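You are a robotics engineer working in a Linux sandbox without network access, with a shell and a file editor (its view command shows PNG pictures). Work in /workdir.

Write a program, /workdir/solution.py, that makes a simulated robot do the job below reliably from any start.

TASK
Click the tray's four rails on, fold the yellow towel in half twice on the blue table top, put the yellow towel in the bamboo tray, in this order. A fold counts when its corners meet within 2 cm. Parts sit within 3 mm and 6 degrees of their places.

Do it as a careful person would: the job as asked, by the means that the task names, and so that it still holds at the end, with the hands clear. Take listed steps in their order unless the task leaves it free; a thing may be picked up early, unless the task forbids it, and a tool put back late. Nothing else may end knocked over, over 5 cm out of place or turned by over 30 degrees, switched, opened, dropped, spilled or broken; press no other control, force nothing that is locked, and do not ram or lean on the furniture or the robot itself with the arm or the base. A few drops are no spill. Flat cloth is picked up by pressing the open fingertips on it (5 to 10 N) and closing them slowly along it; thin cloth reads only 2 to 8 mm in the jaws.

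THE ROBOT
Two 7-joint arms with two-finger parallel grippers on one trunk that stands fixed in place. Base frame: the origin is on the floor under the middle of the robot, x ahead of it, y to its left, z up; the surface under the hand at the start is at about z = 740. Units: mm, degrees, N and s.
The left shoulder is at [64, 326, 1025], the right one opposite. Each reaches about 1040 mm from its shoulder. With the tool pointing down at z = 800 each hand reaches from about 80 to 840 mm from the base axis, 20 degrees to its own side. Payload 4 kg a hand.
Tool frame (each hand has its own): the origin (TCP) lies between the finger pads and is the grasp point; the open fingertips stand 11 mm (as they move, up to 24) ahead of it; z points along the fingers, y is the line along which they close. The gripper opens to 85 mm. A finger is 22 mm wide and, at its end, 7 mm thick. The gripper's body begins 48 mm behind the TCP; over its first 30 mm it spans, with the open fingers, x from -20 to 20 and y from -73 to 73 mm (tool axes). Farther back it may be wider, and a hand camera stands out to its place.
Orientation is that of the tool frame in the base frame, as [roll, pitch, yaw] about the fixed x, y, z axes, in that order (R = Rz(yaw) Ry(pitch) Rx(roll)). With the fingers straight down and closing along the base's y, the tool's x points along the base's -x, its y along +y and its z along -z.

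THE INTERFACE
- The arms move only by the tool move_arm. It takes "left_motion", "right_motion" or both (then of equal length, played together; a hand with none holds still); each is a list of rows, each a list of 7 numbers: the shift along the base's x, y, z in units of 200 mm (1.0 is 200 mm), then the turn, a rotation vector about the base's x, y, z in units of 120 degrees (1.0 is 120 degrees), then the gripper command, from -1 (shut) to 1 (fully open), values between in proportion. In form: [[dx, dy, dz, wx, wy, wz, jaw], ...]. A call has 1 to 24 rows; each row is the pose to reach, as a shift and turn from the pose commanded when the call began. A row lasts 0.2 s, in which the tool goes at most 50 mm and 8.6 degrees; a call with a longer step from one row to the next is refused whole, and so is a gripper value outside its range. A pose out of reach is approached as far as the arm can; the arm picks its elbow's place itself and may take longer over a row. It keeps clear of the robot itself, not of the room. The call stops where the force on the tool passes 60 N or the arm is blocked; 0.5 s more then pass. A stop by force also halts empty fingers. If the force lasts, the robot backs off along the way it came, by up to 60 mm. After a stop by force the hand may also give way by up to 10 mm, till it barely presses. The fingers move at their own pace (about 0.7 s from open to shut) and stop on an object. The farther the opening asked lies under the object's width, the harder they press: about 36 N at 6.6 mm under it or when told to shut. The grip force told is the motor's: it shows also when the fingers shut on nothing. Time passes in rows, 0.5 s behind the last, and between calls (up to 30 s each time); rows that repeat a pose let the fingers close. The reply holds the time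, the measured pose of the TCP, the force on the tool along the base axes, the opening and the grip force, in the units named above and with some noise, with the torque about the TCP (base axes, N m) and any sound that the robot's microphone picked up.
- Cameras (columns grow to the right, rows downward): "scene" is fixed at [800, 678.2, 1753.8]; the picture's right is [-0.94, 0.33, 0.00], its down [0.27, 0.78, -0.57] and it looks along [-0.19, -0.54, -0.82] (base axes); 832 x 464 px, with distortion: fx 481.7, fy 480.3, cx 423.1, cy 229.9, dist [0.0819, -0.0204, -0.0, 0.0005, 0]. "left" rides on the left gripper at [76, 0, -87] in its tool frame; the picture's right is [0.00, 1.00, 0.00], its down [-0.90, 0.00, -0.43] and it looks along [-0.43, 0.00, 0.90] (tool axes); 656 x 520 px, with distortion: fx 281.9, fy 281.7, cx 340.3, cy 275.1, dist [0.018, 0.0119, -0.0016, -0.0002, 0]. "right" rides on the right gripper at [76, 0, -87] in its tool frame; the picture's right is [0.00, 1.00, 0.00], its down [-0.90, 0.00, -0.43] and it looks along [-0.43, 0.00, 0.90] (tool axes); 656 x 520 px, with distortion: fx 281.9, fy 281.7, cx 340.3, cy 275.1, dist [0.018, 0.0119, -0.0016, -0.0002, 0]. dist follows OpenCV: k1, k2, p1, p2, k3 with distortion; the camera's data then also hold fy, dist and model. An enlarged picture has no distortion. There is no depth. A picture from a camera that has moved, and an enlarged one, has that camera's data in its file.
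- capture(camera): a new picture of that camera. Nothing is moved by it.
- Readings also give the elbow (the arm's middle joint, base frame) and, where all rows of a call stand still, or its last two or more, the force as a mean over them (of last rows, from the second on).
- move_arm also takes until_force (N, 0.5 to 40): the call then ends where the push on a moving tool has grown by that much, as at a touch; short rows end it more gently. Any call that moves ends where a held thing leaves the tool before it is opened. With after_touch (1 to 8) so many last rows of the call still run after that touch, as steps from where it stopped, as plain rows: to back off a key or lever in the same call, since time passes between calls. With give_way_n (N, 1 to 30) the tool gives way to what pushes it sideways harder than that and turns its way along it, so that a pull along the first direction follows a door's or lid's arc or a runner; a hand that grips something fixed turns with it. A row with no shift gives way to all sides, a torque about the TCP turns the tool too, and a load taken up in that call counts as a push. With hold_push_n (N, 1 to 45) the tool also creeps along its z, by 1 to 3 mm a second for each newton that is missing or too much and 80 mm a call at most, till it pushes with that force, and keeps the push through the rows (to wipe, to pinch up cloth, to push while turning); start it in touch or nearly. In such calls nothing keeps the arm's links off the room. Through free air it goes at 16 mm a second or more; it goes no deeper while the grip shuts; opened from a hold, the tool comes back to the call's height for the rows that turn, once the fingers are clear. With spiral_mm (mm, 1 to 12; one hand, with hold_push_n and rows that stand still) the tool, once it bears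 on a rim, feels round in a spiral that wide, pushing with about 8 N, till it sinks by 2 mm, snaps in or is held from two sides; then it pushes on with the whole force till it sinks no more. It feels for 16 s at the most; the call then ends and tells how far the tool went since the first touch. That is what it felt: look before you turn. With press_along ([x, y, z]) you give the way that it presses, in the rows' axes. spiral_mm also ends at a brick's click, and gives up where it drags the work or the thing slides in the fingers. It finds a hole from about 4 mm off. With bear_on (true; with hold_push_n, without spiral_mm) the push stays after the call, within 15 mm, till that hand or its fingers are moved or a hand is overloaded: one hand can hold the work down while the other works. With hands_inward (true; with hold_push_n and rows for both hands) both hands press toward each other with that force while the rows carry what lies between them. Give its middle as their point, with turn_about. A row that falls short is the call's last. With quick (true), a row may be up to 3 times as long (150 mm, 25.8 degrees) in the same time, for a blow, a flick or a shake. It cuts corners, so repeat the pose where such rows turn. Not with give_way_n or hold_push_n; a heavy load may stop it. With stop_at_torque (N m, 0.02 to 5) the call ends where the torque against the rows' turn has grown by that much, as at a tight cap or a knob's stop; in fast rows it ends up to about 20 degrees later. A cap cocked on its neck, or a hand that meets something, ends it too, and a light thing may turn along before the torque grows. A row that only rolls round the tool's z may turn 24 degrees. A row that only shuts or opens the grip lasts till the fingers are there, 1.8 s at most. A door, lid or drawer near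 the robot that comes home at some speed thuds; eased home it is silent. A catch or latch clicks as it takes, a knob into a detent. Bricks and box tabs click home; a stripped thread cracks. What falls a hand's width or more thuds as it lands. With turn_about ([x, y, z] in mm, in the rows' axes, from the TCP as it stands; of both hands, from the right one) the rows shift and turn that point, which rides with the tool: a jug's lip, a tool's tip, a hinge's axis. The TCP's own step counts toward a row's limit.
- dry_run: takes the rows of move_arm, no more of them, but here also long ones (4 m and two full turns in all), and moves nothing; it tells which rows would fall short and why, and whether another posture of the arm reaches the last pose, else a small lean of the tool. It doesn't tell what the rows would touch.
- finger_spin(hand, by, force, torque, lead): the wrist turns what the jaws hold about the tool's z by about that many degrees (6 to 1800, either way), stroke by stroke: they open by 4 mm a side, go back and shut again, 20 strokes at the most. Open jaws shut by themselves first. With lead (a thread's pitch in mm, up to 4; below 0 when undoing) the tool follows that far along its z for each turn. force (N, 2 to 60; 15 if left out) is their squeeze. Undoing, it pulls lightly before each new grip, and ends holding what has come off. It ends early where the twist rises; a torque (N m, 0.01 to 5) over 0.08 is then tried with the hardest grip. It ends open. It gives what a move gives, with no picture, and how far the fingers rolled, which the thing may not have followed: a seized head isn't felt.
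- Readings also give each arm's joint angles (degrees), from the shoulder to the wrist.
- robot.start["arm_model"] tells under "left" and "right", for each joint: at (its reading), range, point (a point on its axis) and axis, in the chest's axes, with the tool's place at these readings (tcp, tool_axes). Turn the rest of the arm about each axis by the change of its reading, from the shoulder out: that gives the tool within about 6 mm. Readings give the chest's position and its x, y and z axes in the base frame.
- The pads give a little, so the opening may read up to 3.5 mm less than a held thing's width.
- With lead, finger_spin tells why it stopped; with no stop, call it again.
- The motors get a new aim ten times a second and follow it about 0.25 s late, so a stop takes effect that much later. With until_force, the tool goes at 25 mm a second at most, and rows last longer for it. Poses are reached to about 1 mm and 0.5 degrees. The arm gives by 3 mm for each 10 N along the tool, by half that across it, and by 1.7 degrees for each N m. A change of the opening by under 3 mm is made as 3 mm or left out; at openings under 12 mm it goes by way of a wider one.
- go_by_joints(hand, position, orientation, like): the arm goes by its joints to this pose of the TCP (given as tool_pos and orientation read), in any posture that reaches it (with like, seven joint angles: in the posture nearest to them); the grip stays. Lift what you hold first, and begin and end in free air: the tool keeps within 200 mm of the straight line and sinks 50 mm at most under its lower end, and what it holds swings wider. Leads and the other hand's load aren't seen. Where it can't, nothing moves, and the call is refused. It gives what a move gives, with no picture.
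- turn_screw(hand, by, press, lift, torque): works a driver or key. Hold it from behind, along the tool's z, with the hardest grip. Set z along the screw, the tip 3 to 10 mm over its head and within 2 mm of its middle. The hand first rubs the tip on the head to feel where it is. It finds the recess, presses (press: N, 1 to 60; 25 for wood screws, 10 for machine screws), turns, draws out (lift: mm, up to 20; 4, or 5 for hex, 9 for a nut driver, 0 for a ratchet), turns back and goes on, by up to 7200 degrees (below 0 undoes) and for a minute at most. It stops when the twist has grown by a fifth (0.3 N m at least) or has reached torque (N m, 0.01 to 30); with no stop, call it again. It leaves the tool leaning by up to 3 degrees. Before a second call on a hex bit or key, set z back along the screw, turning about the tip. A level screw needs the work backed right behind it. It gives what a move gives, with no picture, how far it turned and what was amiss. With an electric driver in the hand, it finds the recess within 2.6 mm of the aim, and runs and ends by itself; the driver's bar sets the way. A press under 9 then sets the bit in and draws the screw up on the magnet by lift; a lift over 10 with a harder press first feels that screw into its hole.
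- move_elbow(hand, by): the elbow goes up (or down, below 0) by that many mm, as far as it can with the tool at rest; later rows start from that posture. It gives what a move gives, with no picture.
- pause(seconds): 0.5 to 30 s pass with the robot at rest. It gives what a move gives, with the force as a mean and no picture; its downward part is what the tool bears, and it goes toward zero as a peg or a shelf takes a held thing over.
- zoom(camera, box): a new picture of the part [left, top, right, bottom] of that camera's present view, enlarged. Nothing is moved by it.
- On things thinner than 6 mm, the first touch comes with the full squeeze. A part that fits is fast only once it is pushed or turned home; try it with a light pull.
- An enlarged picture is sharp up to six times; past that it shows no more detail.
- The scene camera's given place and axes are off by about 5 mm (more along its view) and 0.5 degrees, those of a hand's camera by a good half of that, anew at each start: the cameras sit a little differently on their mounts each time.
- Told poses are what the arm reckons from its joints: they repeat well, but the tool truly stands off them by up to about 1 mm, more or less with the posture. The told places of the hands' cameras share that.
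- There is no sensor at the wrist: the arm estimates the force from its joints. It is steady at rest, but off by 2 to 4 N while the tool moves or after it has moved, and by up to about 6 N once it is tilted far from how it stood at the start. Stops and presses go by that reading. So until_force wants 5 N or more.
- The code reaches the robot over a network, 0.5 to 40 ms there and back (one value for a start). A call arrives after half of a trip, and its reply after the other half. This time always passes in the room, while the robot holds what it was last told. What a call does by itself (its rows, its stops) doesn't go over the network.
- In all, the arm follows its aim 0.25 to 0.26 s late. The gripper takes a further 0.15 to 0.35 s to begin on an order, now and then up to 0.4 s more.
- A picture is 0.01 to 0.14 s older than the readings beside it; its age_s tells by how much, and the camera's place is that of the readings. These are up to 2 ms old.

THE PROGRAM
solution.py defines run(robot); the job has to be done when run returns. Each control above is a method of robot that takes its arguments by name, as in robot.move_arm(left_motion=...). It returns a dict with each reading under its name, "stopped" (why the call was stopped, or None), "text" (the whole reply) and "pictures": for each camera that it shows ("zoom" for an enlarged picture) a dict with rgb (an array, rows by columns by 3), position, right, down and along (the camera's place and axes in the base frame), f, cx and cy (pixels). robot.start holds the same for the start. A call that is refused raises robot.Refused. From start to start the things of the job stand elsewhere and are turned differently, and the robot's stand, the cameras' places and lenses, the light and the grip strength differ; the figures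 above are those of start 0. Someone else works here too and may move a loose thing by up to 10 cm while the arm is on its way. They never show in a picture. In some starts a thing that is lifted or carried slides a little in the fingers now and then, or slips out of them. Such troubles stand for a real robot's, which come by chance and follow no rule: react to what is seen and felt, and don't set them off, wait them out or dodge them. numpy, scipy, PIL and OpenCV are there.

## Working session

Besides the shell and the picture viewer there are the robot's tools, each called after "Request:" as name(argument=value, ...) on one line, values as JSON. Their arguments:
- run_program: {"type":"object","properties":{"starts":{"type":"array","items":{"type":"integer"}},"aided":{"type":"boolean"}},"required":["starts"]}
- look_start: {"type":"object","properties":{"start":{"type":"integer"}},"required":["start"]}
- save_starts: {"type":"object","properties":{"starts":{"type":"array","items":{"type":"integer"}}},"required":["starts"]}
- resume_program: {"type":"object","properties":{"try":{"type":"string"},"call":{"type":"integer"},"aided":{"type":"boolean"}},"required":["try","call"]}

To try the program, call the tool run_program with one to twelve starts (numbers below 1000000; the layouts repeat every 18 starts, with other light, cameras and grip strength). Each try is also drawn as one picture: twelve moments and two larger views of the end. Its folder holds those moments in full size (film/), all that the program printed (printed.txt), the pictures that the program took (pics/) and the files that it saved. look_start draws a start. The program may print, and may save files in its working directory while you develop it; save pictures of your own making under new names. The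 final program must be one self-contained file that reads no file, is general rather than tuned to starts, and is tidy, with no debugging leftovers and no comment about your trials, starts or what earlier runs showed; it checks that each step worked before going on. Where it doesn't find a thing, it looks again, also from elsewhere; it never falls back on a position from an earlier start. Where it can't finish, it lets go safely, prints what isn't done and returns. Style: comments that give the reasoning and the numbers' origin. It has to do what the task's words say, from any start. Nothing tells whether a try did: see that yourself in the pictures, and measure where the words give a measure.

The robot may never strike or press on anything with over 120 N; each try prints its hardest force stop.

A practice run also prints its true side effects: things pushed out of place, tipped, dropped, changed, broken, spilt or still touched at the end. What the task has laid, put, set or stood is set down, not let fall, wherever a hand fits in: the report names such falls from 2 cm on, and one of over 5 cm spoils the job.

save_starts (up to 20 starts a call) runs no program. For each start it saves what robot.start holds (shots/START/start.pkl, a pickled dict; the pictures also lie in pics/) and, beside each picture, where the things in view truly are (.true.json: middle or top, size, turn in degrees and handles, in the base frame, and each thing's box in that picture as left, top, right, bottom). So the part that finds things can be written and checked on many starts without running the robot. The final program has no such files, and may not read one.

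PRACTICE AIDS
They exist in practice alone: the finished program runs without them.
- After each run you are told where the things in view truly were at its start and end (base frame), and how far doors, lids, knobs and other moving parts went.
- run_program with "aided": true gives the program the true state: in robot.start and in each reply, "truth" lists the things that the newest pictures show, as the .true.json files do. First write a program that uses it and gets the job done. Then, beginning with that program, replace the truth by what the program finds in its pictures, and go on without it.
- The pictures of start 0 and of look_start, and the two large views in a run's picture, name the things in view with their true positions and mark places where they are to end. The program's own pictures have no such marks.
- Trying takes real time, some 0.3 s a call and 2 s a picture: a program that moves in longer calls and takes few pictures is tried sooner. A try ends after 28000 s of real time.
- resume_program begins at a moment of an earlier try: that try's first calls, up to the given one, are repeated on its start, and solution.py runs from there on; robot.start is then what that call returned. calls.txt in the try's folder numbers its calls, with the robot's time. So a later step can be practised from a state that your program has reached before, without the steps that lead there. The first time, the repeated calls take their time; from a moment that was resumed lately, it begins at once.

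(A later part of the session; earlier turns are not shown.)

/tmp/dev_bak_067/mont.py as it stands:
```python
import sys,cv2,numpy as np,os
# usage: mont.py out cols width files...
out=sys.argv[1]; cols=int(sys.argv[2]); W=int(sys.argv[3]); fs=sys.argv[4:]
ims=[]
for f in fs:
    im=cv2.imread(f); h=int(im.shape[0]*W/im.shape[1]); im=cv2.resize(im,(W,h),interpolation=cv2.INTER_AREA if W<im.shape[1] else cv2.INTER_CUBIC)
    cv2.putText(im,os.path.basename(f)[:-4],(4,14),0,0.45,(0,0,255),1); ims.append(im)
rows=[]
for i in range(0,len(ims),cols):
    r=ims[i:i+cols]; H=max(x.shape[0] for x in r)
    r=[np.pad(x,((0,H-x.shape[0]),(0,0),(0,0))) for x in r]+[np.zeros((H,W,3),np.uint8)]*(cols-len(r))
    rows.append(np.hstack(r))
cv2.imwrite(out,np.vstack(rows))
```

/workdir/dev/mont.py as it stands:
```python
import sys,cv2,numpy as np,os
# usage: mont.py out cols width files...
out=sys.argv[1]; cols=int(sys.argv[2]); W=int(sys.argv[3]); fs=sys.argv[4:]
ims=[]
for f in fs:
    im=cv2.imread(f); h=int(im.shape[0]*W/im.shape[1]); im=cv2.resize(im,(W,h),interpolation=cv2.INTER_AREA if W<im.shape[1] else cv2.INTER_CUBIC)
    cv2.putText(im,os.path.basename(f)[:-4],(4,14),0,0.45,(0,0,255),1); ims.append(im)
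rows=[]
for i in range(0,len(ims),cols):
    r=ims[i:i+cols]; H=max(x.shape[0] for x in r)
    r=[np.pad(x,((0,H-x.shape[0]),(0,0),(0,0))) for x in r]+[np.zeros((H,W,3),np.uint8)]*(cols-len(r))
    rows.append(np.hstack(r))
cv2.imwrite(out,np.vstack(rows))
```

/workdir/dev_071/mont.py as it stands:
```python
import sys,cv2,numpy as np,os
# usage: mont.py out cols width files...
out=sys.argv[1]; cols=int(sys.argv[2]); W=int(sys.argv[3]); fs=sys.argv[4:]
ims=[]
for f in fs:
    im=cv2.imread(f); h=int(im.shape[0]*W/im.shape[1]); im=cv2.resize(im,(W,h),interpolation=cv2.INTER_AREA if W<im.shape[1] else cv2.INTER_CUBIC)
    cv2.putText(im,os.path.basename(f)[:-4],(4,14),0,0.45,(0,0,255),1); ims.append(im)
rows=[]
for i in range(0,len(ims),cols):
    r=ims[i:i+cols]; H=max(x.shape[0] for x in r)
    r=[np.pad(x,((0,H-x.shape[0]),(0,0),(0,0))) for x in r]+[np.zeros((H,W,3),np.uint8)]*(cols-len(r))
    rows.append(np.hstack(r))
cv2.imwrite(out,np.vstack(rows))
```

Request:
run_program(starts=[103,111,112,113,114,115,116,117,119,120,122,124], aided=true)

```text
start 103: the program ran to its end; ended at 797 s after 618 calls; force stops 0; side effects: none; picture: runs/072_start103/film.png
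truly, at the start (base frame, mm): bamboo tray middle [532.0, -330.0, 758.0], turned -119.0 degrees; long tray rail middle [451.0, 317.0, 753.0], turned -79.0 degrees; long tray rail middle [489.0, 421.0, 747.0], turned -76.0 degrees; short tray rail middle [467.0, 174.0, 747.0], turned -77.0 degrees; short tray rail middle [358.0, 92.0, 747.0], turned -113.0 degrees; yellow towel middle [519.0, -41.0, 760.0], its own corners [[458.0, 59.0, 741.0], [455.0, -84.0, 741.0], [633.0, -103.0, 741.0], [579.0, 87.0, 741.0]], 22% lying open; blue table top top [571.0, -65.0, 740.0], turned 90.0 degrees; bamboo tray top [532.0, -330.0, 748.0], turned 61.0 degrees
truly, at the end (base frame, mm): bamboo tray middle [533.0, -352.0, 758.0], turned -92.0 degrees; long tray rail middle [537.0, -247.0, 779.0], turned -92.0 degrees; long tray rail middle [529.0, -458.0, 779.0], turned 87.0 degrees; short tray rail middle [390.0, -347.0, 779.0], turned 88.0 degrees; short tray rail middle [676.0, -358.0, 779.0], turned 88.0 degrees; yellow towel middle [542.0, -32.0, 742.0], its own corners [[378.0, 29.0, 745.0], [389.0, -196.0, 741.0], [704.0, -194.0, 741.0], [691.0, 66.0, 747.0]], 60% lying open; blue table top top [571.0, -65.0, 740.0], turned 90.0 degrees; bamboo tray top [533.0, -352.0, 748.0], turned 88.0 degrees
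Trying again, because stopped in row 1 (left hand): the held thing left the tool

start 111: the program ran to its end; ended at 815 s after 613 calls; force stops 0; side effects: none; picture: runs/072_start111/film.png
truly, at the start (base frame, mm): bamboo tray middle [583.0, -395.0, 758.0], turned -64.0 degrees; long tray rail middle [475.0, 307.0, 747.0], turned 85.0 degrees; long tray rail middle [472.0, 237.0, 747.0], turned 95.0 degrees; short tray rail middle [566.0, 83.0, 747.0], turned 173.0 degrees; short tray rail middle [612.0, 166.0, 747.0], turned -168.0 degrees; yellow towel middle [569.0, -91.0, 760.0], its own corners [[508.0, 9.0, 741.0], [505.0, -134.0, 741.0], [683.0, -153.0, 741.0], [629.0, 37.0, 741.0]], 22% lying open; blue table top top [621.0, -115.0, 740.0], turned 90.0 degrees; bamboo tray top [583.0, -395.0, 748.0], turned 116.0 degrees; cutlery divider middle [461.0, 460.0, 795.0], turned -90.0 degrees; cutlery holder middle [558.0, 460.0, 784.0], turned -90.0 degrees; cutlery divider middle [425.0, 460.0, 795.0], turned -90.0 degrees; divider packing middle [443.0, 460.0, 752.0], turned -90.0 degrees; drain bung middle [363.0, 460.0, 751.0], turned -90.0 degrees
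truly, at the end (base frame, mm): bamboo tray middle [584.0, -396.0, 758.0], turned -64.0 degrees; long tray rail middle [537.0, -301.0, 779.0], turned 116.0 degrees; long tray rail middle [631.0, -491.0, 779.0], turned 116.0 degrees; short tray rail middle [712.0, -333.0, 779.0], turned -64.0 degrees; short tray rail middle [456.0, -459.0, 779.0], turned -64.0 degrees; yellow towel middle [629.0, 31.0, 744.0], its own corners [[565.0, 190.0, 752.0], [560.0, -174.0, 744.0], [701.0, -195.0, 741.0], [705.0, 260.0, 741.0]], 42% lying open; blue table top top [621.0, -115.0, 740.0], turned 90.0 degrees; bamboo tray top [584.0, -396.0, 748.0], turned 116.0 degrees; cutlery holder middle [558.0, 460.0, 784.0], turned -90.0 degrees; cutlery divider middle [461.0, 460.0, 795.0], turned -90.0 degrees; glass prong middle [579.0, 545.0, 801.0], turned -90.0 degrees; divider packing middle [443.0, 460.0, 752.0], turned -90.0 degrees; glass prong middle [535.0, 545.0, 801.0], turned -90.0 degrees; cutlery divider middle [425.0, 460.0, 795.0], turned -90.0 degrees; prong packing middle [513.0, 545.0, 753.0], turned -90.0 degrees; glass prong middle [491.0, 545.0, 801.0], turned -90.0 degrees
Trying again, because the jaws missed the rail
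Trying again, because stopped in row 3 (left hand): the held thing left the tool
Trying again, because stopped in row 5 (left hand): the held thing left the tool
Trying again, because stopped in row 3 (left hand): the held thing left the tool

start 112: the program ran to its end; ended at 738 s after 561 calls; force stops 0; side effects: none; picture: runs/072_start112/film.png
truly, at the start (base frame, mm): bamboo tray middle [512.0, -312.0, 758.0], turned 3.0 degrees; long tray rail middle [483.0, 394.0, 747.0], turned 107.0 degrees; long tray rail middle [533.0, 244.0, 753.0], turned -112.0 degrees; short tray rail middle [371.0, 232.0, 747.0], turned 120.0 degrees; short tray rail middle [347.0, 37.0, 747.0], turned 144.0 degrees; yellow towel middle [583.0, -53.0, 760.0], its own corners [[569.0, 58.0, 741.0], [505.0, -73.0, 746.0], [659.0, -181.0, 741.0], [694.0, 24.0, 748.0]], 21% lying open; blue table top top [571.0, -65.0, 740.0], turned 90.0 degrees; bamboo tray top [512.0, -312.0, 748.0], turned -177.0 degrees; cutlery holder middle [508.0, 510.0, 784.0], turned -90.0 degrees; cutlery divider middle [411.0, 510.0, 795.0], turned -90.0 degrees; cutlery divider middle [375.0, 510.0, 795.0], turned -90.0 degrees
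truly, at the end (base frame, mm): bamboo tray middle [451.0, -287.0, 758.0], turned 1.0 degrees; long tray rail middle [557.0, -285.0, 779.0], turned 1.0 degrees; long tray rail middle [345.0, -289.0, 779.0], turned -179.0 degrees; short tray rail middle [448.0, -144.0, 779.0], turned 1.0 degrees; short tray rail middle [454.0, -430.0, 779.0], turned 1.0 degrees; yellow towel middle [445.0, -290.0, 752.0], its own corners [[528.0, -376.0, 751.0], [517.0, -394.0, 754.0], [532.0, -401.0, 751.0], [510.0, -407.0, 749.0]], 27% lying open; blue table top top [571.0, -65.0, 740.0], turned 90.0 degrees; bamboo tray top [451.0, -287.0, 748.0], turned -179.0 degrees; cutlery divider middle [411.0, 510.0, 795.0], turned -90.0 degrees; cutlery divider middle [375.0, 510.0, 795.0], turned -90.0 degrees; cutlery holder middle [508.0, 510.0, 784.0], turned -90.0 degrees; divider packing middle [393.0, 510.0, 752.0], turned -90.0 degrees; drain bung middle [313.0, 510.0, 751.0], turned -90.0 degrees

start 113: the program ran to its end; ended at 751 s after 561 calls; force stops 0; side effects: none; picture: runs/072_start113/film.png
truly, at the start (base frame, mm): bamboo tray middle [506.0, -350.0, 758.0], turned 103.0 degrees; long tray rail middle [623.0, 274.0, 747.0], turned 29.0 degrees; long tray rail middle [426.0, 283.0, 747.0], turned 95.0 degrees; short tray rail middle [355.0, 33.0, 747.0], turned 132.0 degrees; short tray rail middle [373.0, 180.0, 747.0], turned 45.0 degrees; yellow towel middle [532.0, -32.0, 758.0], its own corners [[454.0, 70.0, 741.0], [464.0, -67.0, 741.0], [639.0, -98.0, 744.0], [580.0, 84.0, 741.0]], 24% lying open; blue table top top [571.0, -65.0, 740.0], turned 90.0 degrees; bamboo tray top [506.0, -350.0, 748.0], turned -77.0 degrees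; cutlery divider middle [411.0, 510.0, 795.0], turned -90.0 degrees
truly, at the end (base frame, mm): bamboo tray middle [506.0, -339.0, 758.0], turned 92.0 degrees; long tray rail middle [510.0, -445.0, 779.0], turned 92.0 degrees; long tray rail middle [502.0, -233.0, 779.0], turned 92.0 degrees; short tray rail middle [649.0, -333.0, 779.0], turned -88.0 degrees; short tray rail middle [363.0, -345.0, 779.0], turned -88.0 degrees; yellow towel middle [543.0, 155.0, 742.0], its own corners [[391.0, 245.0, 748.0], [396.0, 6.0, 741.0], [694.0, -17.0, 743.0], [694.0, 242.0, 749.0]], 61% lying open; blue table top top [571.0, -65.0, 740.0], turned 90.0 degrees; bamboo tray top [506.0, -339.0, 748.0], turned -88.0 degrees; cutlery holder middle [508.0, 510.0, 784.0], turned -90.0 degrees; cutlery divider middle [411.0, 510.0, 795.0], turned -90.0 degrees; divider packing middle [393.0, 510.0, 752.0], turned -90.0 degrees; cutlery divider middle [375.0, 510.0, 795.0], turned -90.0 degrees; prong packing middle [463.0, 595.0, 753.0], turned -90.0 degrees

start 114: the program ran to its end; ended at 817 s after 627 calls; force stops 0; side effects: none; picture: runs/072_start114/film.png
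truly, at the start (base frame, mm): bamboo tray middle [626.0, -293.0, 758.0], turned -28.0 degrees; long tray rail middle [454.0, 408.0, 753.0], turned -92.0 degrees; long tray rail middle [520.0, 297.0, 753.0], turned -101.0 degrees; short tray rail middle [525.0, 213.0, 747.0], turned 7.0 degrees; short tray rail middle [437.0, 31.0, 747.0], turned -98.0 degrees; yellow towel middle [569.0, 9.0, 760.0], its own corners [[508.0, 109.0, 741.0], [505.0, -34.0, 741.0], [683.0, -53.0, 741.0], [629.0, 137.0, 741.0]], 22% lying open; blue table top top [620.0, -15.0, 740.0], turned 90.0 degrees; bamboo tray top [626.0, -293.0, 748.0], turned 152.0 degrees
truly, at the end (base frame, mm): bamboo tray middle [599.0, -341.0, 758.0], turned -88.0 degrees; long tray rail middle [596.0, -235.0, 779.0], turned 92.0 degrees; long tray rail middle [603.0, -447.0, 779.0], turned -88.0 degrees; short tray rail middle [456.0, -346.0, 779.0], turned -88.0 degrees; short tray rail middle [742.0, -337.0, 779.0], turned -88.0 degrees; yellow towel middle [561.0, 116.0, 743.0], its own corners [[391.0, 259.0, 741.0], [443.0, -33.0, 741.0], [736.0, 49.0, 742.0], [706.0, 276.0, 741.0]], 58% lying open; blue table top top [620.0, -15.0, 740.0], turned 90.0 degrees; bamboo tray top [599.0, -341.0, 748.0], turned 92.0 degrees; cutlery holder middle [558.0, 560.0, 784.0], turned -90.0 degrees; cutlery divider middle [461.0, 560.0, 795.0], turned -90.0 degrees; divider packing middle [443.0, 560.0, 752.0], turned -90.0 degrees; cutlery divider middle [425.0, 560.0, 795.0], turned -90.0 degrees; glass prong middle [579.0, 645.0, 801.0], turned -90.0 degrees; glass prong middle [535.0, 645.0, 801.0], turned -90.0 degrees; prong packing middle [513.0, 645.0, 753.0], turned -90.0 degrees; glass prong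 middle [491.0, 645.0, 801.0], turned -90.0 degrees

start 115: the program ran to its end; ended at 818 s after 620 calls; force stops 1, the hardest at 60 N; side effects: none; picture: runs/072_start115/film.png
truly, at the start (base frame, mm): bamboo tray middle [660.0, -311.0, 758.0], turned 83.0 degrees; long tray rail middle [576.0, 399.0, 747.0], turned 109.0 degrees; long tray rail middle [623.0, 314.0, 753.0], turned -92.0 degrees; short tray rail middle [718.0, 141.0, 747.0], turned -23.0 degrees; short tray rail middle [431.0, 84.0, 747.0], turned -107.0 degrees; yellow towel middle [619.0, -41.0, 760.0], its own corners [[558.0, 59.0, 741.0], [555.0, -84.0, 741.0], [733.0, -103.0, 741.0], [679.0, 87.0, 741.0]], 22% lying open; blue table top top [671.0, -65.0, 740.0], turned 90.0 degrees; bamboo tray top [660.0, -311.0, 748.0], turned -97.0 degrees; cutlery divider middle [475.0, 510.0, 795.0], turned -90.0 degrees; cutlery divider middle [511.0, 510.0, 795.0], turned -90.0 degrees; divider packing middle [493.0, 510.0, 752.0], turned -90.0 degrees; drain bung middle [413.0, 510.0, 751.0], turned -90.0 degrees; cutlery holder middle [608.0, 510.0, 784.0], turned -90.0 degrees; glass prong middle [497.0, 595.0, 801.0], turned -90.0 degrees; glass prong middle [541.0, 595.0, 801.0], turned -90.0 degrees; glass prong middle [585.0, 595.0, 801.0], turned -90.0 degrees
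truly, at the end (base frame, mm): bamboo tray middle [591.0, -343.0, 758.0], turned 91.0 degrees; long tray rail middle [590.0, -237.0, 779.0], turned 91.0 degrees; long tray rail middle [592.0, -449.0, 779.0], turned -89.0 degrees; short tray rail middle [448.0, -345.0, 779.0], turned 91.0 degrees; short tray rail middle [734.0, -342.0, 779.0], turned 91.0 degrees; yellow towel middle [541.0, -34.0, 742.0], its own corners [[376.0, 30.0, 746.0], [390.0, -202.0, 741.0], [704.0, -196.0, 741.0], [686.0, 65.0, 746.0]], 59% lying open; blue table top top [671.0, -65.0, 740.0], turned 90.0 degrees; bamboo tray top [591.0, -343.0, 748.0], turned -89.0 degrees
Trying again, because stopped in row 14 (left hand): the force on the tool passed its limit at 60 N (the readings are from after the stop)

start 116: the program ran to its end; ended at 534 s after 410 calls; force stops 0; side effects: none; picture: runs/072_start116/film.png
truly, at the start (base frame, mm): bamboo tray middle [572.0, -396.0, 758.0], turned -126.0 degrees; long tray rail middle [524.0, 323.0, 753.0], turned -92.0 degrees; long tray rail middle [477.0, 240.0, 753.0], turned -66.0 degrees; short tray rail middle [619.0, 120.0, 747.0], turned 33.0 degrees; short tray rail middle [432.0, 80.0, 747.0], turned -118.0 degrees; yellow towel middle [569.0, -91.0, 760.0], its own corners [[508.0, 9.0, 741.0], [505.0, -134.0, 741.0], [683.0, -153.0, 741.0], [629.0, 37.0, 741.0]], 22% lying open; blue table top top [621.0, -115.0, 740.0], turned 90.0 degrees; bamboo tray top [572.0, -396.0, 748.0], turned 54.0 degrees; cutlery divider middle [461.0, 460.0, 795.0], turned -90.0 degrees; cutlery holder middle [558.0, 460.0, 784.0], turned -90.0 degrees; cutlery divider middle [425.0, 460.0, 795.0], turned -90.0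 degrees; divider packing middle [443.0, 460.0, 752.0], turned -90.0 degrees; drain bung middle [363.0, 460.0, 751.0], turned -90.0 degrees; glass prong middle [535.0, 545.0, 801.0], turned -90.0 degrees; glass prong middle [491.0, 545.0, 801.0], turned -90.0 degrees; glass prong middle [579.0, 545.0, 801.0], turned -90.0 degrees
truly, at the end (base frame, mm): bamboo tray middle [457.0, -290.0, 758.0], turned -177.0 degrees; long tray rail middle [351.0, -295.0, 779.0], turned 3.0 degrees; long tray rail middle [563.0, -285.0, 779.0], turned -177.0 degrees; short tray rail middle [451.0, -147.0, 779.0], turned 3.0 degrees; short tray rail middle [464.0, -433.0, 779.0], turned 3.0 degrees; yellow towel middle [466.0, -292.0, 752.0], its own corners [[534.0, -402.0, 751.0], [550.0, -393.0, 756.0], [548.0, -398.0, 749.0], [548.0, -390.0, 749.0]], 26% lying open; blue table top top [621.0, -115.0, 740.0], turned 90.0 degrees; bamboo tray top [457.0, -290.0, 748.0], turned 3.0 degrees; cutlery divider middle [425.0, 460.0, 795.0], turned -90.0 degrees; cutlery divider middle [461.0, 460.0, 795.0], turned -90.0 degrees; glass prong middle [447.0, 545.0, 801.0], turned -90.0 degrees; drain bung middle [363.0, 460.0, 751.0], turned -90.0 degrees; divider packing middle [443.0, 460.0, 752.0], turned -90.0 degrees; glass prong middle [491.0, 545.0, 801.0], turned -90.0 degrees; cutlery holder middle [558.0, 460.0, 784.0], turned -90.0 degrees; glass prong middle [535.0, 545.0, 801.0], turned -90.0 degrees

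start 117: the program ran to its end; ended at 785 s after 576 calls; force stops 0; side effects: none; picture: runs/072_start117/film.png
truly, at the start (base frame, mm): bamboo tray middle [503.0, -351.0, 758.0], turned 10.0 degrees; long tray rail middle [504.0, 406.0, 747.0], turned 133.0 degrees; long tray rail middle [407.0, 265.0, 753.0], turned -82.0 degrees; short tray rail middle [533.0, 175.0, 747.0], turned -145.0 degrees; short tray rail middle [322.0, 39.0, 747.0], turned 93.0 degrees; yellow towel middle [519.0, -41.0, 760.0], its own corners [[458.0, 59.0, 741.0], [455.0, -84.0, 741.0], [633.0, -103.0, 741.0], [579.0, 87.0, 741.0]], 22% lying open; blue table top top [571.0, -65.0, 740.0], turned 90.0 degrees; bamboo tray top [503.0, -351.0, 748.0], turned -170.0 degrees
truly, at the end (base frame, mm): bamboo tray middle [503.0, -347.0, 758.0], turned 89.0 degrees; long tray rail middle [504.0, -241.0, 779.0], turned 89.0 degrees; long tray rail middle [502.0, -453.0, 779.0], turned -90.0 degrees; short tray rail middle [360.0, -345.0, 779.0], turned 89.0 degrees; short tray rail middle [646.0, -348.0, 779.0], turned 89.0 degrees; yellow towel middle [538.0, -33.0, 742.0], its own corners [[375.0, 33.0, 747.0], [387.0, -200.0, 741.0], [702.0, -195.0, 741.0], [688.0, 67.0, 747.0]], 59% lying open; blue table top top [571.0, -65.0, 740.0], turned 90.0 degrees; bamboo tray top [503.0, -347.0, 748.0], turned -91.0 degrees
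Trying again, because stopped in row 10 (left hand): the held thing left the tool

start 119: the program ran to its end; ended at 515 s after 391 calls; force stops 0; side effects: none; picture: runs/072_start119/film.png
truly, at the start (base frame, mm): bamboo tray middle [520.0, -415.0, 758.0], turned -2.0 degrees; long tray rail middle [541.0, 249.0, 747.0], turned -80.0 degrees; long tray rail middle [360.0, 151.0, 747.0], turned 20.0 degrees; short tray rail middle [346.0, -116.0, 747.0], turned 114.0 degrees; short tray rail middle [521.0, 133.0, 747.0], turned -135.0 degrees; yellow towel middle [561.0, -128.0, 758.0], its own corners [[501.0, -35.0, 741.0], [494.0, -181.0, 744.0], [658.0, -221.0, 742.0], [645.0, -12.0, 746.0]], 22% lying open; blue table top top [571.0, -165.0, 740.0], turned 90.0 degrees; bamboo tray top [520.0, -415.0, 748.0], turned 178.0 degrees; cutlery divider middle [375.0, 410.0, 795.0], turned -90.0 degrees; cutlery divider middle [411.0, 410.0, 795.0], turned -90.0 degrees
truly, at the end (base frame, mm): bamboo tray middle [520.0, -415.0, 758.0], turned -2.0 degrees; long tray rail middle [414.0, -411.0, 779.0], turned -2.0 degrees; long tray rail middle [626.0, -419.0, 779.0], turned -2.0 degrees; short tray rail middle [515.0, -558.0, 779.0], turned -2.0 degrees; short tray rail middle [526.0, -272.0, 779.0], turned -2.0 degrees; yellow towel middle [556.0, 128.0, 742.0], its own corners [[465.0, -24.0, 753.0], [451.0, -31.0, 742.0], [446.0, 278.0, 741.0], [450.0, 279.0, 744.0]], 50% lying open; blue table top top [571.0, -165.0, 740.0], turned 90.0 degrees; cutlery holder middle [508.0, 410.0, 784.0], turned -90.0 degrees; cutlery divider middle [411.0, 410.0, 795.0], turned -90.0 degrees; divider packing middle [393.0, 410.0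, 752.0], turned -90.0 degrees; cutlery divider middle [375.0, 410.0, 795.0], turned -90.0 degrees; drain bung middle [313.0, 410.0, 751.0], turned -90.0 degrees
Trying again, because stopped in row 3 (left hand): the held thing left the tool
Trying again, because the jaws missed the rail
Trying again, because stopped in row 7 (left hand): the held thing left the tool
Trying again, because stopped in row 3 (left hand): the held thing left the tool
Trying again, because stopped in row 6 (right hand): the held thing left the tool

start 120: the program ran to its end; ended at 692 s after 524 calls; force stops 3, the hardest at 68 N; side effects: none; picture: runs/072_start120/film.png
truly, at the start (base frame, mm): bamboo tray middle [557.0, -399.0, 758.0], turned 103.0 degrees; long tray rail middle [626.0, 284.0, 753.0], turned -67.0 degrees; long tray rail middle [563.0, 366.0, 747.0], turned 90.0 degrees; short tray rail middle [606.0, 68.0, 747.0], turned -179.0 degrees; short tray rail middle [468.0, 121.0, 747.0], turned -110.0 degrees; yellow towel middle [626.0, -103.0, 759.0], its own corners [[580.0, 7.0, 741.0], [550.0, -140.0, 741.0], [728.0, -201.0, 741.0], [721.0, -1.0, 741.0]], 22% lying open; blue table top top [621.0, -115.0, 740.0], turned 90.0 degrees; bamboo tray top [557.0, -399.0, 748.0], turned -77.0 degrees; cutlery divider middle [425.0, 460.0, 795.0], turned -90.0 degrees; cutlery divider middle [461.0, 460.0, 795.0], turned -90.0 degrees; divider packing middle [443.0, 460.0, 752.0], turned -90.0 degrees; cutlery holder middle [558.0, 460.0, 784.0], turned -90.0 degrees; drain bung middle [363.0, 460.0, 751.0], turned -90.0 degrees
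truly, at the end (base frame, mm): bamboo tray middle [451.0, -295.0, 758.0], turned 178.0 degrees; long tray rail middle [345.0, -290.0, 779.0], turned -2.0 degrees; long tray rail middle [557.0, -300.0, 779.0], turned 178.0 degrees; short tray rail middle [457.0, -152.0, 779.0], turned -2.0 degrees; short tray rail middle [445.0, -438.0, 779.0], turned -2.0 degrees; yellow towel middle [448.0, -294.0, 752.0], its own corners [[511.0, -394.0, 755.0], [512.0, -405.0, 755.0], [526.0, -411.0, 749.0], [508.0, -409.0, 750.0]], 27% lying open; blue table top top [621.0, -115.0, 740.0], turned 90.0 degrees; bamboo tray top [451.0, -295.0, 748.0], turned -2.0 degrees; cutlery divider middle [425.0, 460.0, 795.0], turned -90.0 degrees; cutlery divider middle [461.0, 460.0, 795.0], turned -90.0 degrees; glass prong middle [447.0, 545.0, 801.0], turned -90.0 degrees; drain bung middle [363.0, 460.0, 751.0], turned -90.0 degrees; divider packing middle [443.0, 460.0, 752.0], turned -90.0 degrees; glass prong middle [491.0, 545.0, 801.0], turned -90.0 degrees; cutlery holder middle [558.0, 460.0, 784.0], turned -90.0 degrees; glass prong middle [535.0, 545.0, 801.0], turned -90.0 degrees
Trying again, because the jaws missed the rail
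Trying again, because stopped in row 12 (left hand): the force on the tool passed its limit at 68 N (the readings are from after the stop) (hand on the other arm)
Trying again, because stopped in row 13 (right hand): the force on the tool passed its limit at 60 N (the readings are from after the stop)
Trying again, because stopped in row 12 (left hand): the force on the tool passed its limit at 66 N (the readings are from after the stop) (hand on the other arm)

start 122: the program ran to its end; ended at 716 s after 509 calls; force stops 0; side effects: none; picture: runs/072_start122/film.png
truly, at the start (base frame, mm): bamboo tray middle [529.0, -338.0, 758.0], turned 18.0 degrees; long tray rail middle [498.0, 481.0, 747.0], turned -86.0 degrees; long tray rail middle [644.0, 414.0, 747.0], turned -94.0 degrees; short tray rail middle [606.0, 290.0, 747.0], turned 129.0 degrees; short tray rail middle [439.0, 240.0, 747.0], turned -58.0 degrees; yellow towel middle [669.0, 74.0, 759.0], its own corners [[587.0, 170.0, 741.0], [620.0, 22.0, 741.0], [789.0, 18.0, 745.0], [742.0, 176.0, 761.0]], 22% lying open; blue table top top [670.0, 35.0, 740.0], turned 90.0 degrees; bamboo tray top [529.0, -338.0, 748.0], turned -162.0 degrees; cutlery divider middle [511.0, 610.0, 795.0], turned -90.0 degrees; cutlery divider middle [475.0, 610.0, 795.0], turned -90.0 degrees
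truly, at the end (base frame, mm): bamboo tray middle [529.0, -347.0, 758.0], turned 90.0 degrees; long tray rail middle [529.0, -453.0, 779.0], turned 90.0 degrees; long tray rail middle [530.0, -241.0, 779.0], turned 90.0 degrees; short tray rail middle [386.0, -346.0, 779.0], turned 90.0 degrees; short tray rail middle [672.0, -348.0, 779.0], turned 90.0 degrees; yellow towel middle [474.0, 35.0, 745.0], its own corners [[411.0, 238.0, 744.0], [385.0, -179.0, 741.0], [671.0, -130.0, 742.0], [490.0, 279.0, 750.0]], 65% lying open; blue table top top [670.0, 35.0, 740.0], turned 90.0 degrees; bamboo tray top [529.0, -347.0, 748.0], turned -90.0 degrees; cutlery divider middle [475.0, 610.0, 795.0], turned -90.0 degrees; drain bung middle [413.0, 610.0, 751.0], turned -90.0 degrees; cutlery divider middle [511.0, 610.0, 795.0], turned -90.0 degrees; divider packing middle [493.0, 610.0, 752.0], turned -90.0 degrees; cutlery holder middle [608.0, 610.0, 784.0], turned -90.0 degrees
Trying again, because stopped in row 13 (left hand): the arm was blocked (arm near the other arm)
Trying again, because stopped in row 13 (left hand): the arm was blocked (arm near the other arm)
Trying again, because stopped in row 13 (left hand): the arm was blocked (arm near the other arm)
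Trying again, because stopped in row 5 (left hand): the held thing left the tool

start 124: the program ran to its end; ended at 675 s after 482 calls; force stops 0; side effects: none; picture: runs/072_start124/film.png
truly, at the start (base frame, mm): bamboo tray middle [559.0, -289.0, 758.0], turned -170.0 degrees; long tray rail middle [568.0, 462.0, 747.0], turned 51.0 degrees; long tray rail middle [594.0, 332.0, 747.0], turned -82.0 degrees; short tray rail middle [625.0, 254.0, 747.0], turned -175.0 degrees; short tray rail middle [521.0, 112.0, 747.0], turned -116.0 degrees; yellow towel middle [729.0, -12.0, 759.0], its own corners [[663.0, 98.0, 741.0], [650.0, -60.0, 741.0], [835.0, -84.0, 744.0], [811.0, 103.0, 741.0]], 25% lying open; bamboo tray top [559.0, -289.0, 748.0], turned 10.0 degrees
truly, at the end (base frame, mm): bamboo tray middle [540.0, -287.0, 758.0], turned -178.0 degrees; long tray rail middle [434.0, -290.0, 779.0], turned 2.0 degrees; long tray rail middle [646.0, -284.0, 779.0], turned 2.0 degrees; short tray rail middle [536.0, -144.0, 779.0], turned 2.0 degrees; short tray rail middle [544.0, -430.0, 779.0], turned 2.0 degrees; yellow towel middle [577.0, -216.0, 759.0], its own corners [[598.0, -408.0, 749.0], [625.0, -35.0, 765.0], [591.0, -53.0, 741.0], [625.0, -395.0, 755.0]], 33% lying open; blue table top top [721.0, -15.0, 740.0], turned 90.0 degrees; bamboo tray top [540.0, -287.0, 748.0], turned 2.0 degrees; cutlery divider middle [525.0, 560.0, 795.0], turned -90.0 degrees; drain bung middle [463.0, 560.0, 751.0], turned -90.0 degrees; cutlery divider middle [561.0, 560.0, 795.0], turned -90.0 degrees; divider packing middle [543.0, 560.0, 752.0], turned -90.0 degrees; cutlery holder middle [658.0, 560.0, 784.0],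 turned -90.0 degrees
Trying again, because stopped in row 13 (left hand): the arm was blocked (arm near the other arm)
```

```bash
cd /workdir; python3 dev/an4.py 072 | cut -c1-170; sed -n '/RAILS DONE/,$p' runs/072_start117/log.txt | cut -c1-170 | head -32; ls runs/072_start117/c*.png | head -14 | tr '\n' ' '
```

```text
start103  13 {'slean': 9.0, 'sin': {'left': 26.0, 'right': 38.0}, 'ir
  FAILED <run_path>.Stuck: the towel would not lie flat
      C,S=spread(A); log('SPREAD',S.lengths,S.faults,S.skew)
start111  3 {'sdeep': 54.0, 'slean': 7.0, 'iron1': 1}
  FAILED <run_path>.Stuck: the towel would not lie flat
      C,S=spread(A); log('SPREAD',S.lengths,S.faults,S.skew)
start112  4 {'slean': 9.0, 'sin': {'left': 26.0, 'right': 38.0}, 'iro
   530s] SPREAD [454.6 308.3 453.1 315.7] [6.7 6.7 3.1 3.5] 3.88
  F1 (0.90 0.00)  (-1.50 -12.5) (0.86 -5.50)  (-3.50 -4.50) (0.84 -6.00)  (-3.50 -3.50) (0.82 -6.00)  (-2.50 -3.50)
     P1 ( 10   6) P2 (  2  -6) [322.7 224.3 315.6 226.8] [4.1 4.1 3.5 4.1] 2.78 w9.90 85.3
  FOLD2  MAX 44  P2t ( -3  33) P1t ( 24   0) P1b (  9  26)  [162.7 234.7 170.  226. ] [ 9.6 10.5 10.5  9.6] 1.48  w7.30 7.30
  STOWED MAX 35  P2t ( -5  23) P1t ( 24   3) P1b (  7  15)  [238.5 165.7 219.6 168.9] [19.3 19.3 11.8 13.6] [ 442.3
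  PROBE  MAX 36  P2t ( -5  23) P1t ( 25   3) P1b (  8  15)  dab
  PROBE  MAX 36  P2t ( -5  23) P1t ( 25   3) P1b (  7  15)  x+10
  PROBE  MAX 36  P2t ( -6  22) P1t ( 25   4) P1b (  7  15)  y+8
start113  5 {'sdeep': 50.0, 'slean': 7.0, 'sin': {'left': 22.0, 'righ
  FAILED <run_path>.Stuck: the towel would not lie flat
      C,S=spread(A); log('SPREAD',S.lengths,S.faults,S.skew)
start114  6 {'sdeep': 54.0, 'slean': 7.0, 'iron1': 0}
  FAILED <run_path>.Stuck: the towel would not lie flat
      C,S=spread(A); log('SPREAD',S.lengths,S.faults,S.skew)
start115  7 {'slean': 9.0, 'sin': {'left': 26.0, 'right': 38.0}, 'iro
  ! nd): the force on the tool passed its limit at 60 N (the readings are from after the stop)
  FAILED <run_path>.Stuck: the towel would not lie flat
      C,S=spread(A); log('SPREAD',S.lengths,S.faults,S.skew)
start116  8 {'sdeep': 50.0, 'slean': 7.0, 'sin': {'left': 22.0, 'righ
   353s] SPREAD [445.8 312.9 447.6 312.2] [7.3 4.5 5.2 7.3] 7.94
  F1 (0.90 0.00)  (2.50 -2.50)
     P1 ( -7   9) P2 ( 11  11) [320.6 227.7 329.4 225.8] [ 6.6 13.8 13.8  8.3] 5.60 w6.80 85.1
  FOLD2  MAX 14  P2t (  3   9) P1t ( -4   8) P1b (  6  -1)  [159.4 233.9 168.8 230.5] [4.7 7.4 7.4 6.3] 9.56  w10.4 6.50
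  STOWED MAX 19  P2t (  7   0) P1t ( -4  15) P1b (  4  -2)  [235.8 156.7 213.1 168.5] [7.5 6.3 4.  7.5] [ 465.4 -29
  PROBE  MAX 20  P2t (  7  -1) P1t ( -4  15) P1b (  4  -2)  dab
  PROBE  MAX 20  P2t (  8   0) P1t ( -4  15) P1b (  5  -2)  x+10
  PROBE  MAX 19  P2t (  8   0) P1t ( -4  14) P1b (  5  -2)  y+8
start117  9 {'sdeep': 54.0, 'slean': 7.0, 'iron1': 1}
  ! s] PRINT Trying again, because stopped in row 10 (left hand): the held thing left the tool
  FAILED <run_path>.Stuck: the towel would not lie flat
      C,S=spread(A); log('SPREAD',S.lengths,S.faults,S.skew)
start119  11 {'sdeep': 50.0, 'slean': 7.0, 'sin': {'left': 22.0, 'rig
   433s] SPREAD [449.5 307.7 448.6 311.2] [5.9 3.1 5.6 5.9] 6.41
  F1 (0.90 0.00)  (-3.50 -4.50) (0.88 -0.50)  (-4.50 -4.50) (0.86 -0.50)  (-3.50 -5.50) (0.83 -1.50)  (-4.50 -5.50)
     P1 ( 13   7) P2 (  3   1) [321.4 224.6 322.5 223.2] [ 2.6 11.  11.   3.6] 6.09
  ! t(";")[0]) <run_path>.Mishap: stopped in row 4 (right hand): the held thing left the tool 
  FAILED <run_path>.Mishap: stopped in row 4 (right hand): the held thing left the tool
start120  12 {'sdeep': 54.0, 'slean': 7.0, 'iron1': 0}
  ! ol passed its limit at 68 N (the readings are from after the stop) (hand on the other arm)
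  ! nd): the force on the tool passed its limit at 60 N (the readings are from after the stop)
  ! ol passed its limit at 66 N (the readings are from after the stop) (hand on the other arm)
   487s] SPREAD [445.3 307.4 442.9 312.9] [6.9 5.7 5.7 6.9] 17.6
  F1 (0.90 0.00)  (3.50 -11.5) (0.88 -7.50)  (-0.50 -1.50)
     P1 ( 14   5) P2 ( 12 -20) [325.5 223.8 313.1 227.7] [4.4 4.4 3.  3.6] 1.20 w10.0 85.2
  FOLD2  MAX 19  P2t (  4  18) P1t ( 16   6) P1b (  4   6)  [164.7 238.4 175.  226.3] [ 5.4 13.3 13.3  5.1] 4.47  w8.00 10.4
  STOWED MAX 21  P2t (  4  18) P1t ( 17  11) P1b (  7  12)  [236.  170.8 228.5 159.8] [10.4 10.4  5.9  6.9] [ 447.3
  PROBE  MAX 22  P2t (  3  18) P1t ( 17  12) P1b (  7  13)  dab
  PROBE  MAX 22  P2t (  2  18) P1t ( 16  14) P1b (  7  14)  x+10
  PROBE  MAX 23  P2t (  2  18) P1t ( 17  15) P1b (  6  14)  y+8
start122  14 {'sdeep': 50.0, 'slean': 7.0, 'sin': {'left': 22.0, 'rig
  ! again, because stopped in row 13 (left hand): the arm was blocked (arm near the other arm)
  ! again, because stopped in row 13 (left hand): the arm was blocked (arm near the other arm)
  ! again, because stopped in row 13 (left hand): the arm was blocked (arm near the other arm)
  ! 3s] PRINT Trying again, because stopped in row 5 (left hand): the held thing left the tool
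  FAILED <run_path>.Stuck: the towel would not lie flat
      C,S=spread(A); log('SPREAD',S.lengths,S.faults,S.skew)
start124  16 {'slean': 9.0, 'sin': {'left': 26.0, 'right': 38.0}, 'ir
  ! again, because stopped in row 13 (left hand): the arm was blocked (arm near the other arm)
   474s] SPREAD [456.  314.4 452.8 309.4] [5.3 2.9 8.5 7.3] 11.2
  F1 (0.90 0.00)  (2.50 -17.5) (0.86 -10.0)  (-1.50 -1.50)
     P1 (  3   9) P2 ( 15   4) [324.  230.3 323.  224.4] [ 5.8 12.  12.   5.8] 15.2 w6.40 85.1
  FOLD2  MAX 19  P2t (  4  18) P1t ( -7  15) P1b ( -5   6)  [158.7 231.8 176.1 234.5] [2.6 8.8 8.8 6.4] 0.07  w10.8 10.3
  STOWED MAX 365  P2t (-340 -18) P1t (-350   0) P1b ( 12 -46)  [365.5 198.6 357.8 154. ] [ 22.8 116.  116.    9.9] [ 5
  PROBE  MAX 373  P2t (-342 -14) P1t (-356  13) P1b ( 12 -46)  dab
  PROBE  MAX 374  P2t (-342 -33) P1t (-355  -6) P1b ( 18 -34)  x+10
  PROBE  MAX 374  P2t (-342 -34) P1t (-355  -7) P1b ( 18 -34)  y+8
[180 251s] RAILS DONE 9 {'sdeep': 54.0, 'slean': 7.0, 'iron1': 1}
[180 251s] > drag_tray [ 502.6 -345.   180. ]
[194 272s] see 0.23 [[458,59,741],[455,-84,741],[633,-103,741],[579,87,741]] (143 179 198 124 238 211) 0.22 809
[206 288s] see 0.54 [[453,92,741],[467,-91,741],[699,-189,741],[688,227,741]] (184 252 416 271 373 387) 0.53 789
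[218 305s] see 0.91 [[396,255,741],[401,-193,741],[684,-172,741],[709,222,741]] (448 284 395 315 515 517) 0.89 760
[230 321s] see 0.93 [[392,251,741],[423,-191,741],[712,-142,741],[706,254,741]] (443 293 396 314 507 527) 0.92 758
[237 329s]   STOP stopped in row 10 (left hand): the held thing left the tool None
[237 338s] PRINT Trying again, because stopped in row 10 (left hand): the held thing left the tool
[246 349s] see 0.89 [[394,236,741],[434,-183,741],[712,-145,741],[708,236,741]] (421 281 381 314 496 501) 0.87 758
[262 369s] see 0.93 [[395,236,741],[410,-205,741],[702,-167,741],[711,229,741]] (441 294 396 316 507 528) 0.92 756
[271 391s]   unrolled [[378,193,1],[395,-62,10],[594,-170,1],[693,181,1]] (256 227 365 315 422 385) w 0.00 1.90 tips [[657,24,10],[439,32,14]] top 29
[276 398s] < unroll None side 3 [ 3.8  4.   5.6 23.7] [420.4 312.4 411.8 316.4]
[279 402s] see 0.67 [[378,193,741],[395,-63,750],[594,-170,741],[693,181,741]] (257 226 365 315 422 385) 0.65 768
[291 419s] see 0.77 [[390,213,741],[432,-75,741],[709,-141,741],[704,253,741]] (291 285 394 317 477 426) 0.75 776
[303 434s] see 0.96 [[389,257,741],[392,-194,741],[699,-134,742],[706,251,741]] (451 313 385 317 499 545) 0.93 764
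[315 449s] see 0.96 [[390,257,741],[394,-193,741],[701,-136,741],[706,254,741]] (450 312 390 316 501 545) 0.93 764
[324 465s]   unrolled [[388,99,9],[394,-142,1],[701,-107,1],[703,102,12]] (241 309 209 315 375 394) w 1.90 1.90 tips [[654,40,11],[436,38,11]] top 26
[329 471s] < unroll None side 1 [2.5 3.8 3.8 8.7] [419.5 314.8 443.7 312.4]
[332 475s] see 0.58 [[388,98,749],[394,-142,741],[701,-107,741],[703,104,752]] (240 309 211 315 374 395) 0.57 757
[349 497s] see 0.60 [[388,241,747],[378,4,741],[691,-16,741],[699,243,745]] (237 314 259 311 397 400) 0.59 757
[368 522s] see 0.61 [[379,39,747],[389,-197,741],[704,-195,741],[694,64,746]] (236 315 259 316 401 401) 0.60 756
[385 543s] see 0.60 [[389,239,746],[377,4,741],[691,-21,741],[703,240,746]] (235 315 261 314 399 402) 0.59 756
[404 566s] see 0.60 [[380,37,746],[389,-198,741],[704,-195,741],[693,65,746]] (235 315 260 314 399 402) 0.60 756
[421 588s] see 0.60 [[389,238,745],[376,5,741],[690,-21,741],[703,241,746]] (233 315 262 314 397 403) 0.59 756
[440 612s] see 0.61 [[376,33,746],[389,-200,741],[704,-193,741],[689,68,746]] (233 315 261 315 398 402) 0.59 756
[457 634s] see 0.60 [[389,238,746],[378,5,741],[692,-17,741],[702,245,746]] (233 315 262 313 396 403) 0.59 756
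[476 655s] see 0.60 [[381,36,746],[390,-198,741],[705,-196,741],[694,65,746]] (234 315 261 314 399 402) 0.60 756
[493 678s] see 0.60 [[388,238,746],[375,5,741],[689,-21,741],[702,242,746]] (233 315 263 314 397 404) 0.60 756
[512 702s] see 0.60 [[377,32,746],[389,-201,741],[704,-195,741],[690,66,746]] (233 315 261 315 398 402) 0.59 756
[529 724s] see 0.60 [[389,237,745],[376,6,741],[690,-21,741],[703,242,747]] (231 315 263 314 396 403) 0.59 756
[548 747s] see 0.60 [[380,34,746],[389,-199,741],[704,-198,741],[693,64,747]] (233 315 262 314 399 402) 0.59 756
[565 770s] see 0.60 [[388,236,746],[375,5,741],[689,-21,741],[702,242,747]] (231 315 263 314 396 404) 0.60 756
runs/072_start117/c194.png runs/072_start117/c206.png runs/072_start117/c218.png runs/072_start117/c230.png runs/072_start117/c246.png runs/072_start117/c262.png runs/072_start117/c279.png runs/072_start117/c291.png runs/072_start117/c303.png runs/072_start117/c315.png runs/072_start117/c332.png runs/072_start117/c349.png runs/072_start117/c368.png runs/072_start117/c385.png 
```

```bash
cd /workdir; python3 dev/mont.py pics/m.png 4 400 runs/072_start117/c{230,262,279,291,303,315,332,349,368,385}.png $(ls runs/072_start114/c*.png | tail -1) $(ls runs/072_start111/c*.png | tail -1); for s in 119 124 120; do echo == $s; sed -n '/FOLD1/,$p' runs/072_start$s/log.txt | cut -c1-200 | head -26; done
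```

```text
== 119
[386 507s] FOLD1 [321.4 224.6 322.5 223.2] [ 2.6 11.  11.   3.6] 6.09
[391 514s]   STOP stopped in row 4 (right hand): the held thing left the tool None
[391 515s] MISHAP y", line 1720, in dab     A.move(**{h:[changed(A.q[h],shift=(0,0,max(0,z+55-A.q[h][2]))),changed(q[h],shift=30*UP),q[h]] for h in q},step=20)     ~~~~~~^^^^^^^^^^^^^^^^^^^^^^^^^^^^^^
[391 515s] FAILED -90,746,12,52)
    ~~~^^^^^^^^^^^^^^^^^^^^^^^^^^^^^
  File "solution.py", line 1720, in dab
    A.move(**{h:[changed(A.q[h],shift=(0,0,max(0,z+55-A.q[h][2]))),changed(q[h],shift=30*UP),q[h]] for h in q},step=20)
    ~~~~~~^^^^^^^^^^^^^^^^^^^^^^^^^^^^^^^^^^^^^^^^^^^^^^^^^^^^^^^^^^^^^^^^^^^^^^^^^^^^^^^^^^^^^^^^^^^^^^^^^^^^^^^^^^^^^
  File "solution.py", line 314, in move
    raise Mishap(reply["stopped"].split(";")[0])
<run_path>.Mishap: stopped in row 4 (right hand): the held thing left the tool

== 124
[371 527s] FOLD1 [324.  230.3 323.  224.4] [ 5.8 12.  12.   5.8] 15.2
[378 537s]   pinched [[494,-19,3],[492,-26,1],[466,289,1],[481,294,2]] (8 316 16 313 309 320) w 6.40 85.1 tips [[670,28,0],[399,-400,256]] top 22
[378 537s]    corners ([694.  -11.1])
[382 546s]    guess [481.4 -18.8] seen [500.6 -24. ]
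[383 546s]   under [[502,-20,3],[502,-24,1],[466,290,1],[481,294,2]] (4 316 16 315 312 319) w 4.80 69.2 tips [[659,32,60],[570,-7,32]] top 82
[387 552s]   scooped [[489,-21,20],[492,-21,20],[465,287,1],[480,292,2]] (3 310 16 314 310 314) w 4.80 2.30 tips [[659,32,59],[518,9,8]] top 81
[390 559s]   carried [[679,-104,335],[682,-100,339],[666,-106,40],[684,-97,37]] (6 299 20 298 295 302) w 4.40 2.30 tips [[758,68,308],[694,-67,317]] top 350
[396 568s]    corners ([681.8 129.7] [574.  -64.7])
[400 572s] TRIAL 0.90 crease (167.5 157.5)
[401 572s]   at C [[536,-54,55],[541,-50,56],[579,-68,1],[564,-57,1]] (6 69 19 61 70 60) w 4.40 2.30 tips [[604,121,35],[531,-15,38]] top 62
[404 575s]   open [[564,-63,25],[568,-62,29],[580,-68,1],[565,-57,1]] (6 31 19 25 29 29) w 44.4 23.7 tips [[652,99,9],[548,-24,21]] top 35
[408 577s]   off [[563,-68,5],[572,-70,5],[580,-68,1],[565,-57,1]] (9 9 19 12 17 15) w 44.4 23.7 tips [[653,99,89],[578,-49,73]] top 21
[413 582s] see 0.28 [[563,-68,745],[572,-70,745],[580,-68,741],[565,-57,741]] (9 9 19 12 17 15) 0.27 761
[413 582s] FOLD2 [158.7 231.8 176.1 234.5] [2.6 8.8 8.8 6.4] 0.07 [[679.8 133.7]
 [539.8 208.3]
 [421.5   9. ]
 [575.6 -76.3]]
[416 586s] > drag_tray [ 540. -290.   90.]
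[430 608s] see 0.27 [[563,-68,745],[572,-70,745],[580,-68,741],[565,-57,741]] (9 9 19 12 17 15) 0.27 761
[438 618s]   pinched [[567,-78,5],[578,-82,5],[586,-80,1],[572,-69,1]] (12 9 18 11 20 15) w 10.8 10.3 tips [[571,151,1],[486,26,2]] top 23
[438 618s]    corners ([545.4 196.7] [429.4  12.5])
[440 621s]   carried [[565,-43,98],[598,154,2],[597,159,1],[554,-30,76]] (222 5 208 28 226 203) w 9.90 8.70 tips [[550,151,222],[556,-3,222]] top 241
[451 639s]   open [[612,-400,10],[658,-38,14],[612,-50,1],[630,-390,15]] (365 49 341 21 350 353) w 34.0 34.0 tips [[474,-208,20],[479,-359,21]] top 70
[455 641s]   off [[612,-400,10],[658,-38,14],[612,-50,1],[630,-390,15]] (365 49 341 21 350 353) w 34.0 34.0 tips [[474,-208,101],[479,-359,102]] top 70
[463 650s] see 0.35 [[612,-400,750],[658,-38,754],[612,-50,741],[630,-390,755]] (365 49 341 21 350 353) 0.34 810
[463 650s] STOWED [365.5 198.6 357.8 154. ] [ 22.8 116.  116.    9.9] [ 558.3 -214. ] [ 539.7 -287.7   91.6]
== 120
[406 539s] FOLD1 [325.5 223.8 313.1 227.7] [4.4 4.4 3.  3.6] 1.20
[413 550s]   pinched [[457,-6,3],[444,-11,3],[418,301,1],[429,281,3]] (14 313 23 288 309 292) w 10.0 85.2 tips [[635,42,2],[401,-400,256]] top 23
[413 550s]    corners ([659.6   4.6])
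[417 558s]    guess [436.4  -6.9] seen [446.7 -11.2]
[418 558s]   under [[459,-7,3],[446,-11,3],[418,301,1],[429,280,3]] (14 313 24 289 311 291) w 9.20 72.1 tips [[624,46,62],[536,7,32]] top 79
[422 565s]   scooped [[450,-3,23],[439,-4,21],[418,301,1],[429,280,3]] (11 306 24 284 306 285) w 9.20 2.40 tips [[624,46,62],[464,21,7]] top 79
[425 571s]   carried [[638,-104,341],[636,-113,339],[617,-129,42],[616,-112,51]] (9 298 19 291 301 289) w 3.60 2.40 tips [[717,69,307],[645,-85,317]] top 349
[431 579s]    corners ([623.3 128.3] [525.9 -72.3])
[435 582s] TRIAL 0.90 crease (171.5 106.5)
[436 582s]   at C [[495,-44,56],[492,-53,55],[523,-73,1],[508,-62,1]] (10 65 19 59 68 57) w 3.60 2.40 tips [[552,136,35],[483,-23,39]] top 57
[439 585s]   open [[523,-52,34],[517,-62,31],[524,-75,1],[510,-65,2]] (12 33 17 37 40 30) w 44.4 24.0 tips [[601,114,7],[502,-31,24]] top 38
[443 588s]   off [[526,-59,6],[521,-70,6],[525,-76,1],[510,-65,1]] (12 9 19 18 18 13) w 44.4 24.0 tips [[601,114,90],[536,-53,73]] top 23
[448 592s] see 0.28 [[526,-59,746],[521,-70,746],[525,-76,741],[510,-65,741]] (12 9 19 18 18 13) 0.27 763
[448 592s] FOLD2 [164.7 238.4 175.  226.3] [ 5.4 13.3 13.3  5.1] 4.47 [[634.6 122.4]
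 [492.  204.6]
 [372.6  -1.7]
 [529.9 -78.3]]
[451 596s] > drag_tray [ 450. -290.   90.]
[475 633s] see 0.28 [[526,-59,746],[521,-70,746],[525,-76,741],[510,-65,741]] (12 9 19 18 18 13) 0.27 763
[483 643s]   pinched [[530,-67,6],[529,-75,6],[536,-81,1],[522,-71,1]] (8 10 17 10 16 9) w 8.00 10.4 tips [[530,143,2],[449,-7,4]] top 34
[483 643s]    corners ([493.7 193.3] [388.2  -5.3])
[485 647s]   carried [[510,-39,111],[509,-48,106],[504,-53,89],[491,-49,104]] (10 18 20 23 27 18) w 3.60 7.70 tips [[511,147,208],[504,-26,207]] top 242
[496 664s]   open [[498,-401,15],[496,-411,15],[509,-418,9],[491,-414,9]] (10 16 18 16 21 8) w 46.1 46.1 tips [[398,-210,20],[390,-380,20]] top 44
[500 666s]   off [[498,-401,15],[497,-411,15],[509,-418,9],[491,-414,10]] (10 15 18 16 21 8) w 46.1 46.1 tips [[397,-210,101],[390,-380,102]] top 32
[505 670s] see 0.27 [[498,-401,755],[497,-411,755],[509,-418,749],[491,-414,750]] (10 15 18 16 21 8) 0.26 772
[505 670s] STOWED [236.  170.8 228.5 159.8] [10.4 10.4  5.9  6.9] [ 447.3 -294.5] [ 451.6 -295.1   87.5]
```

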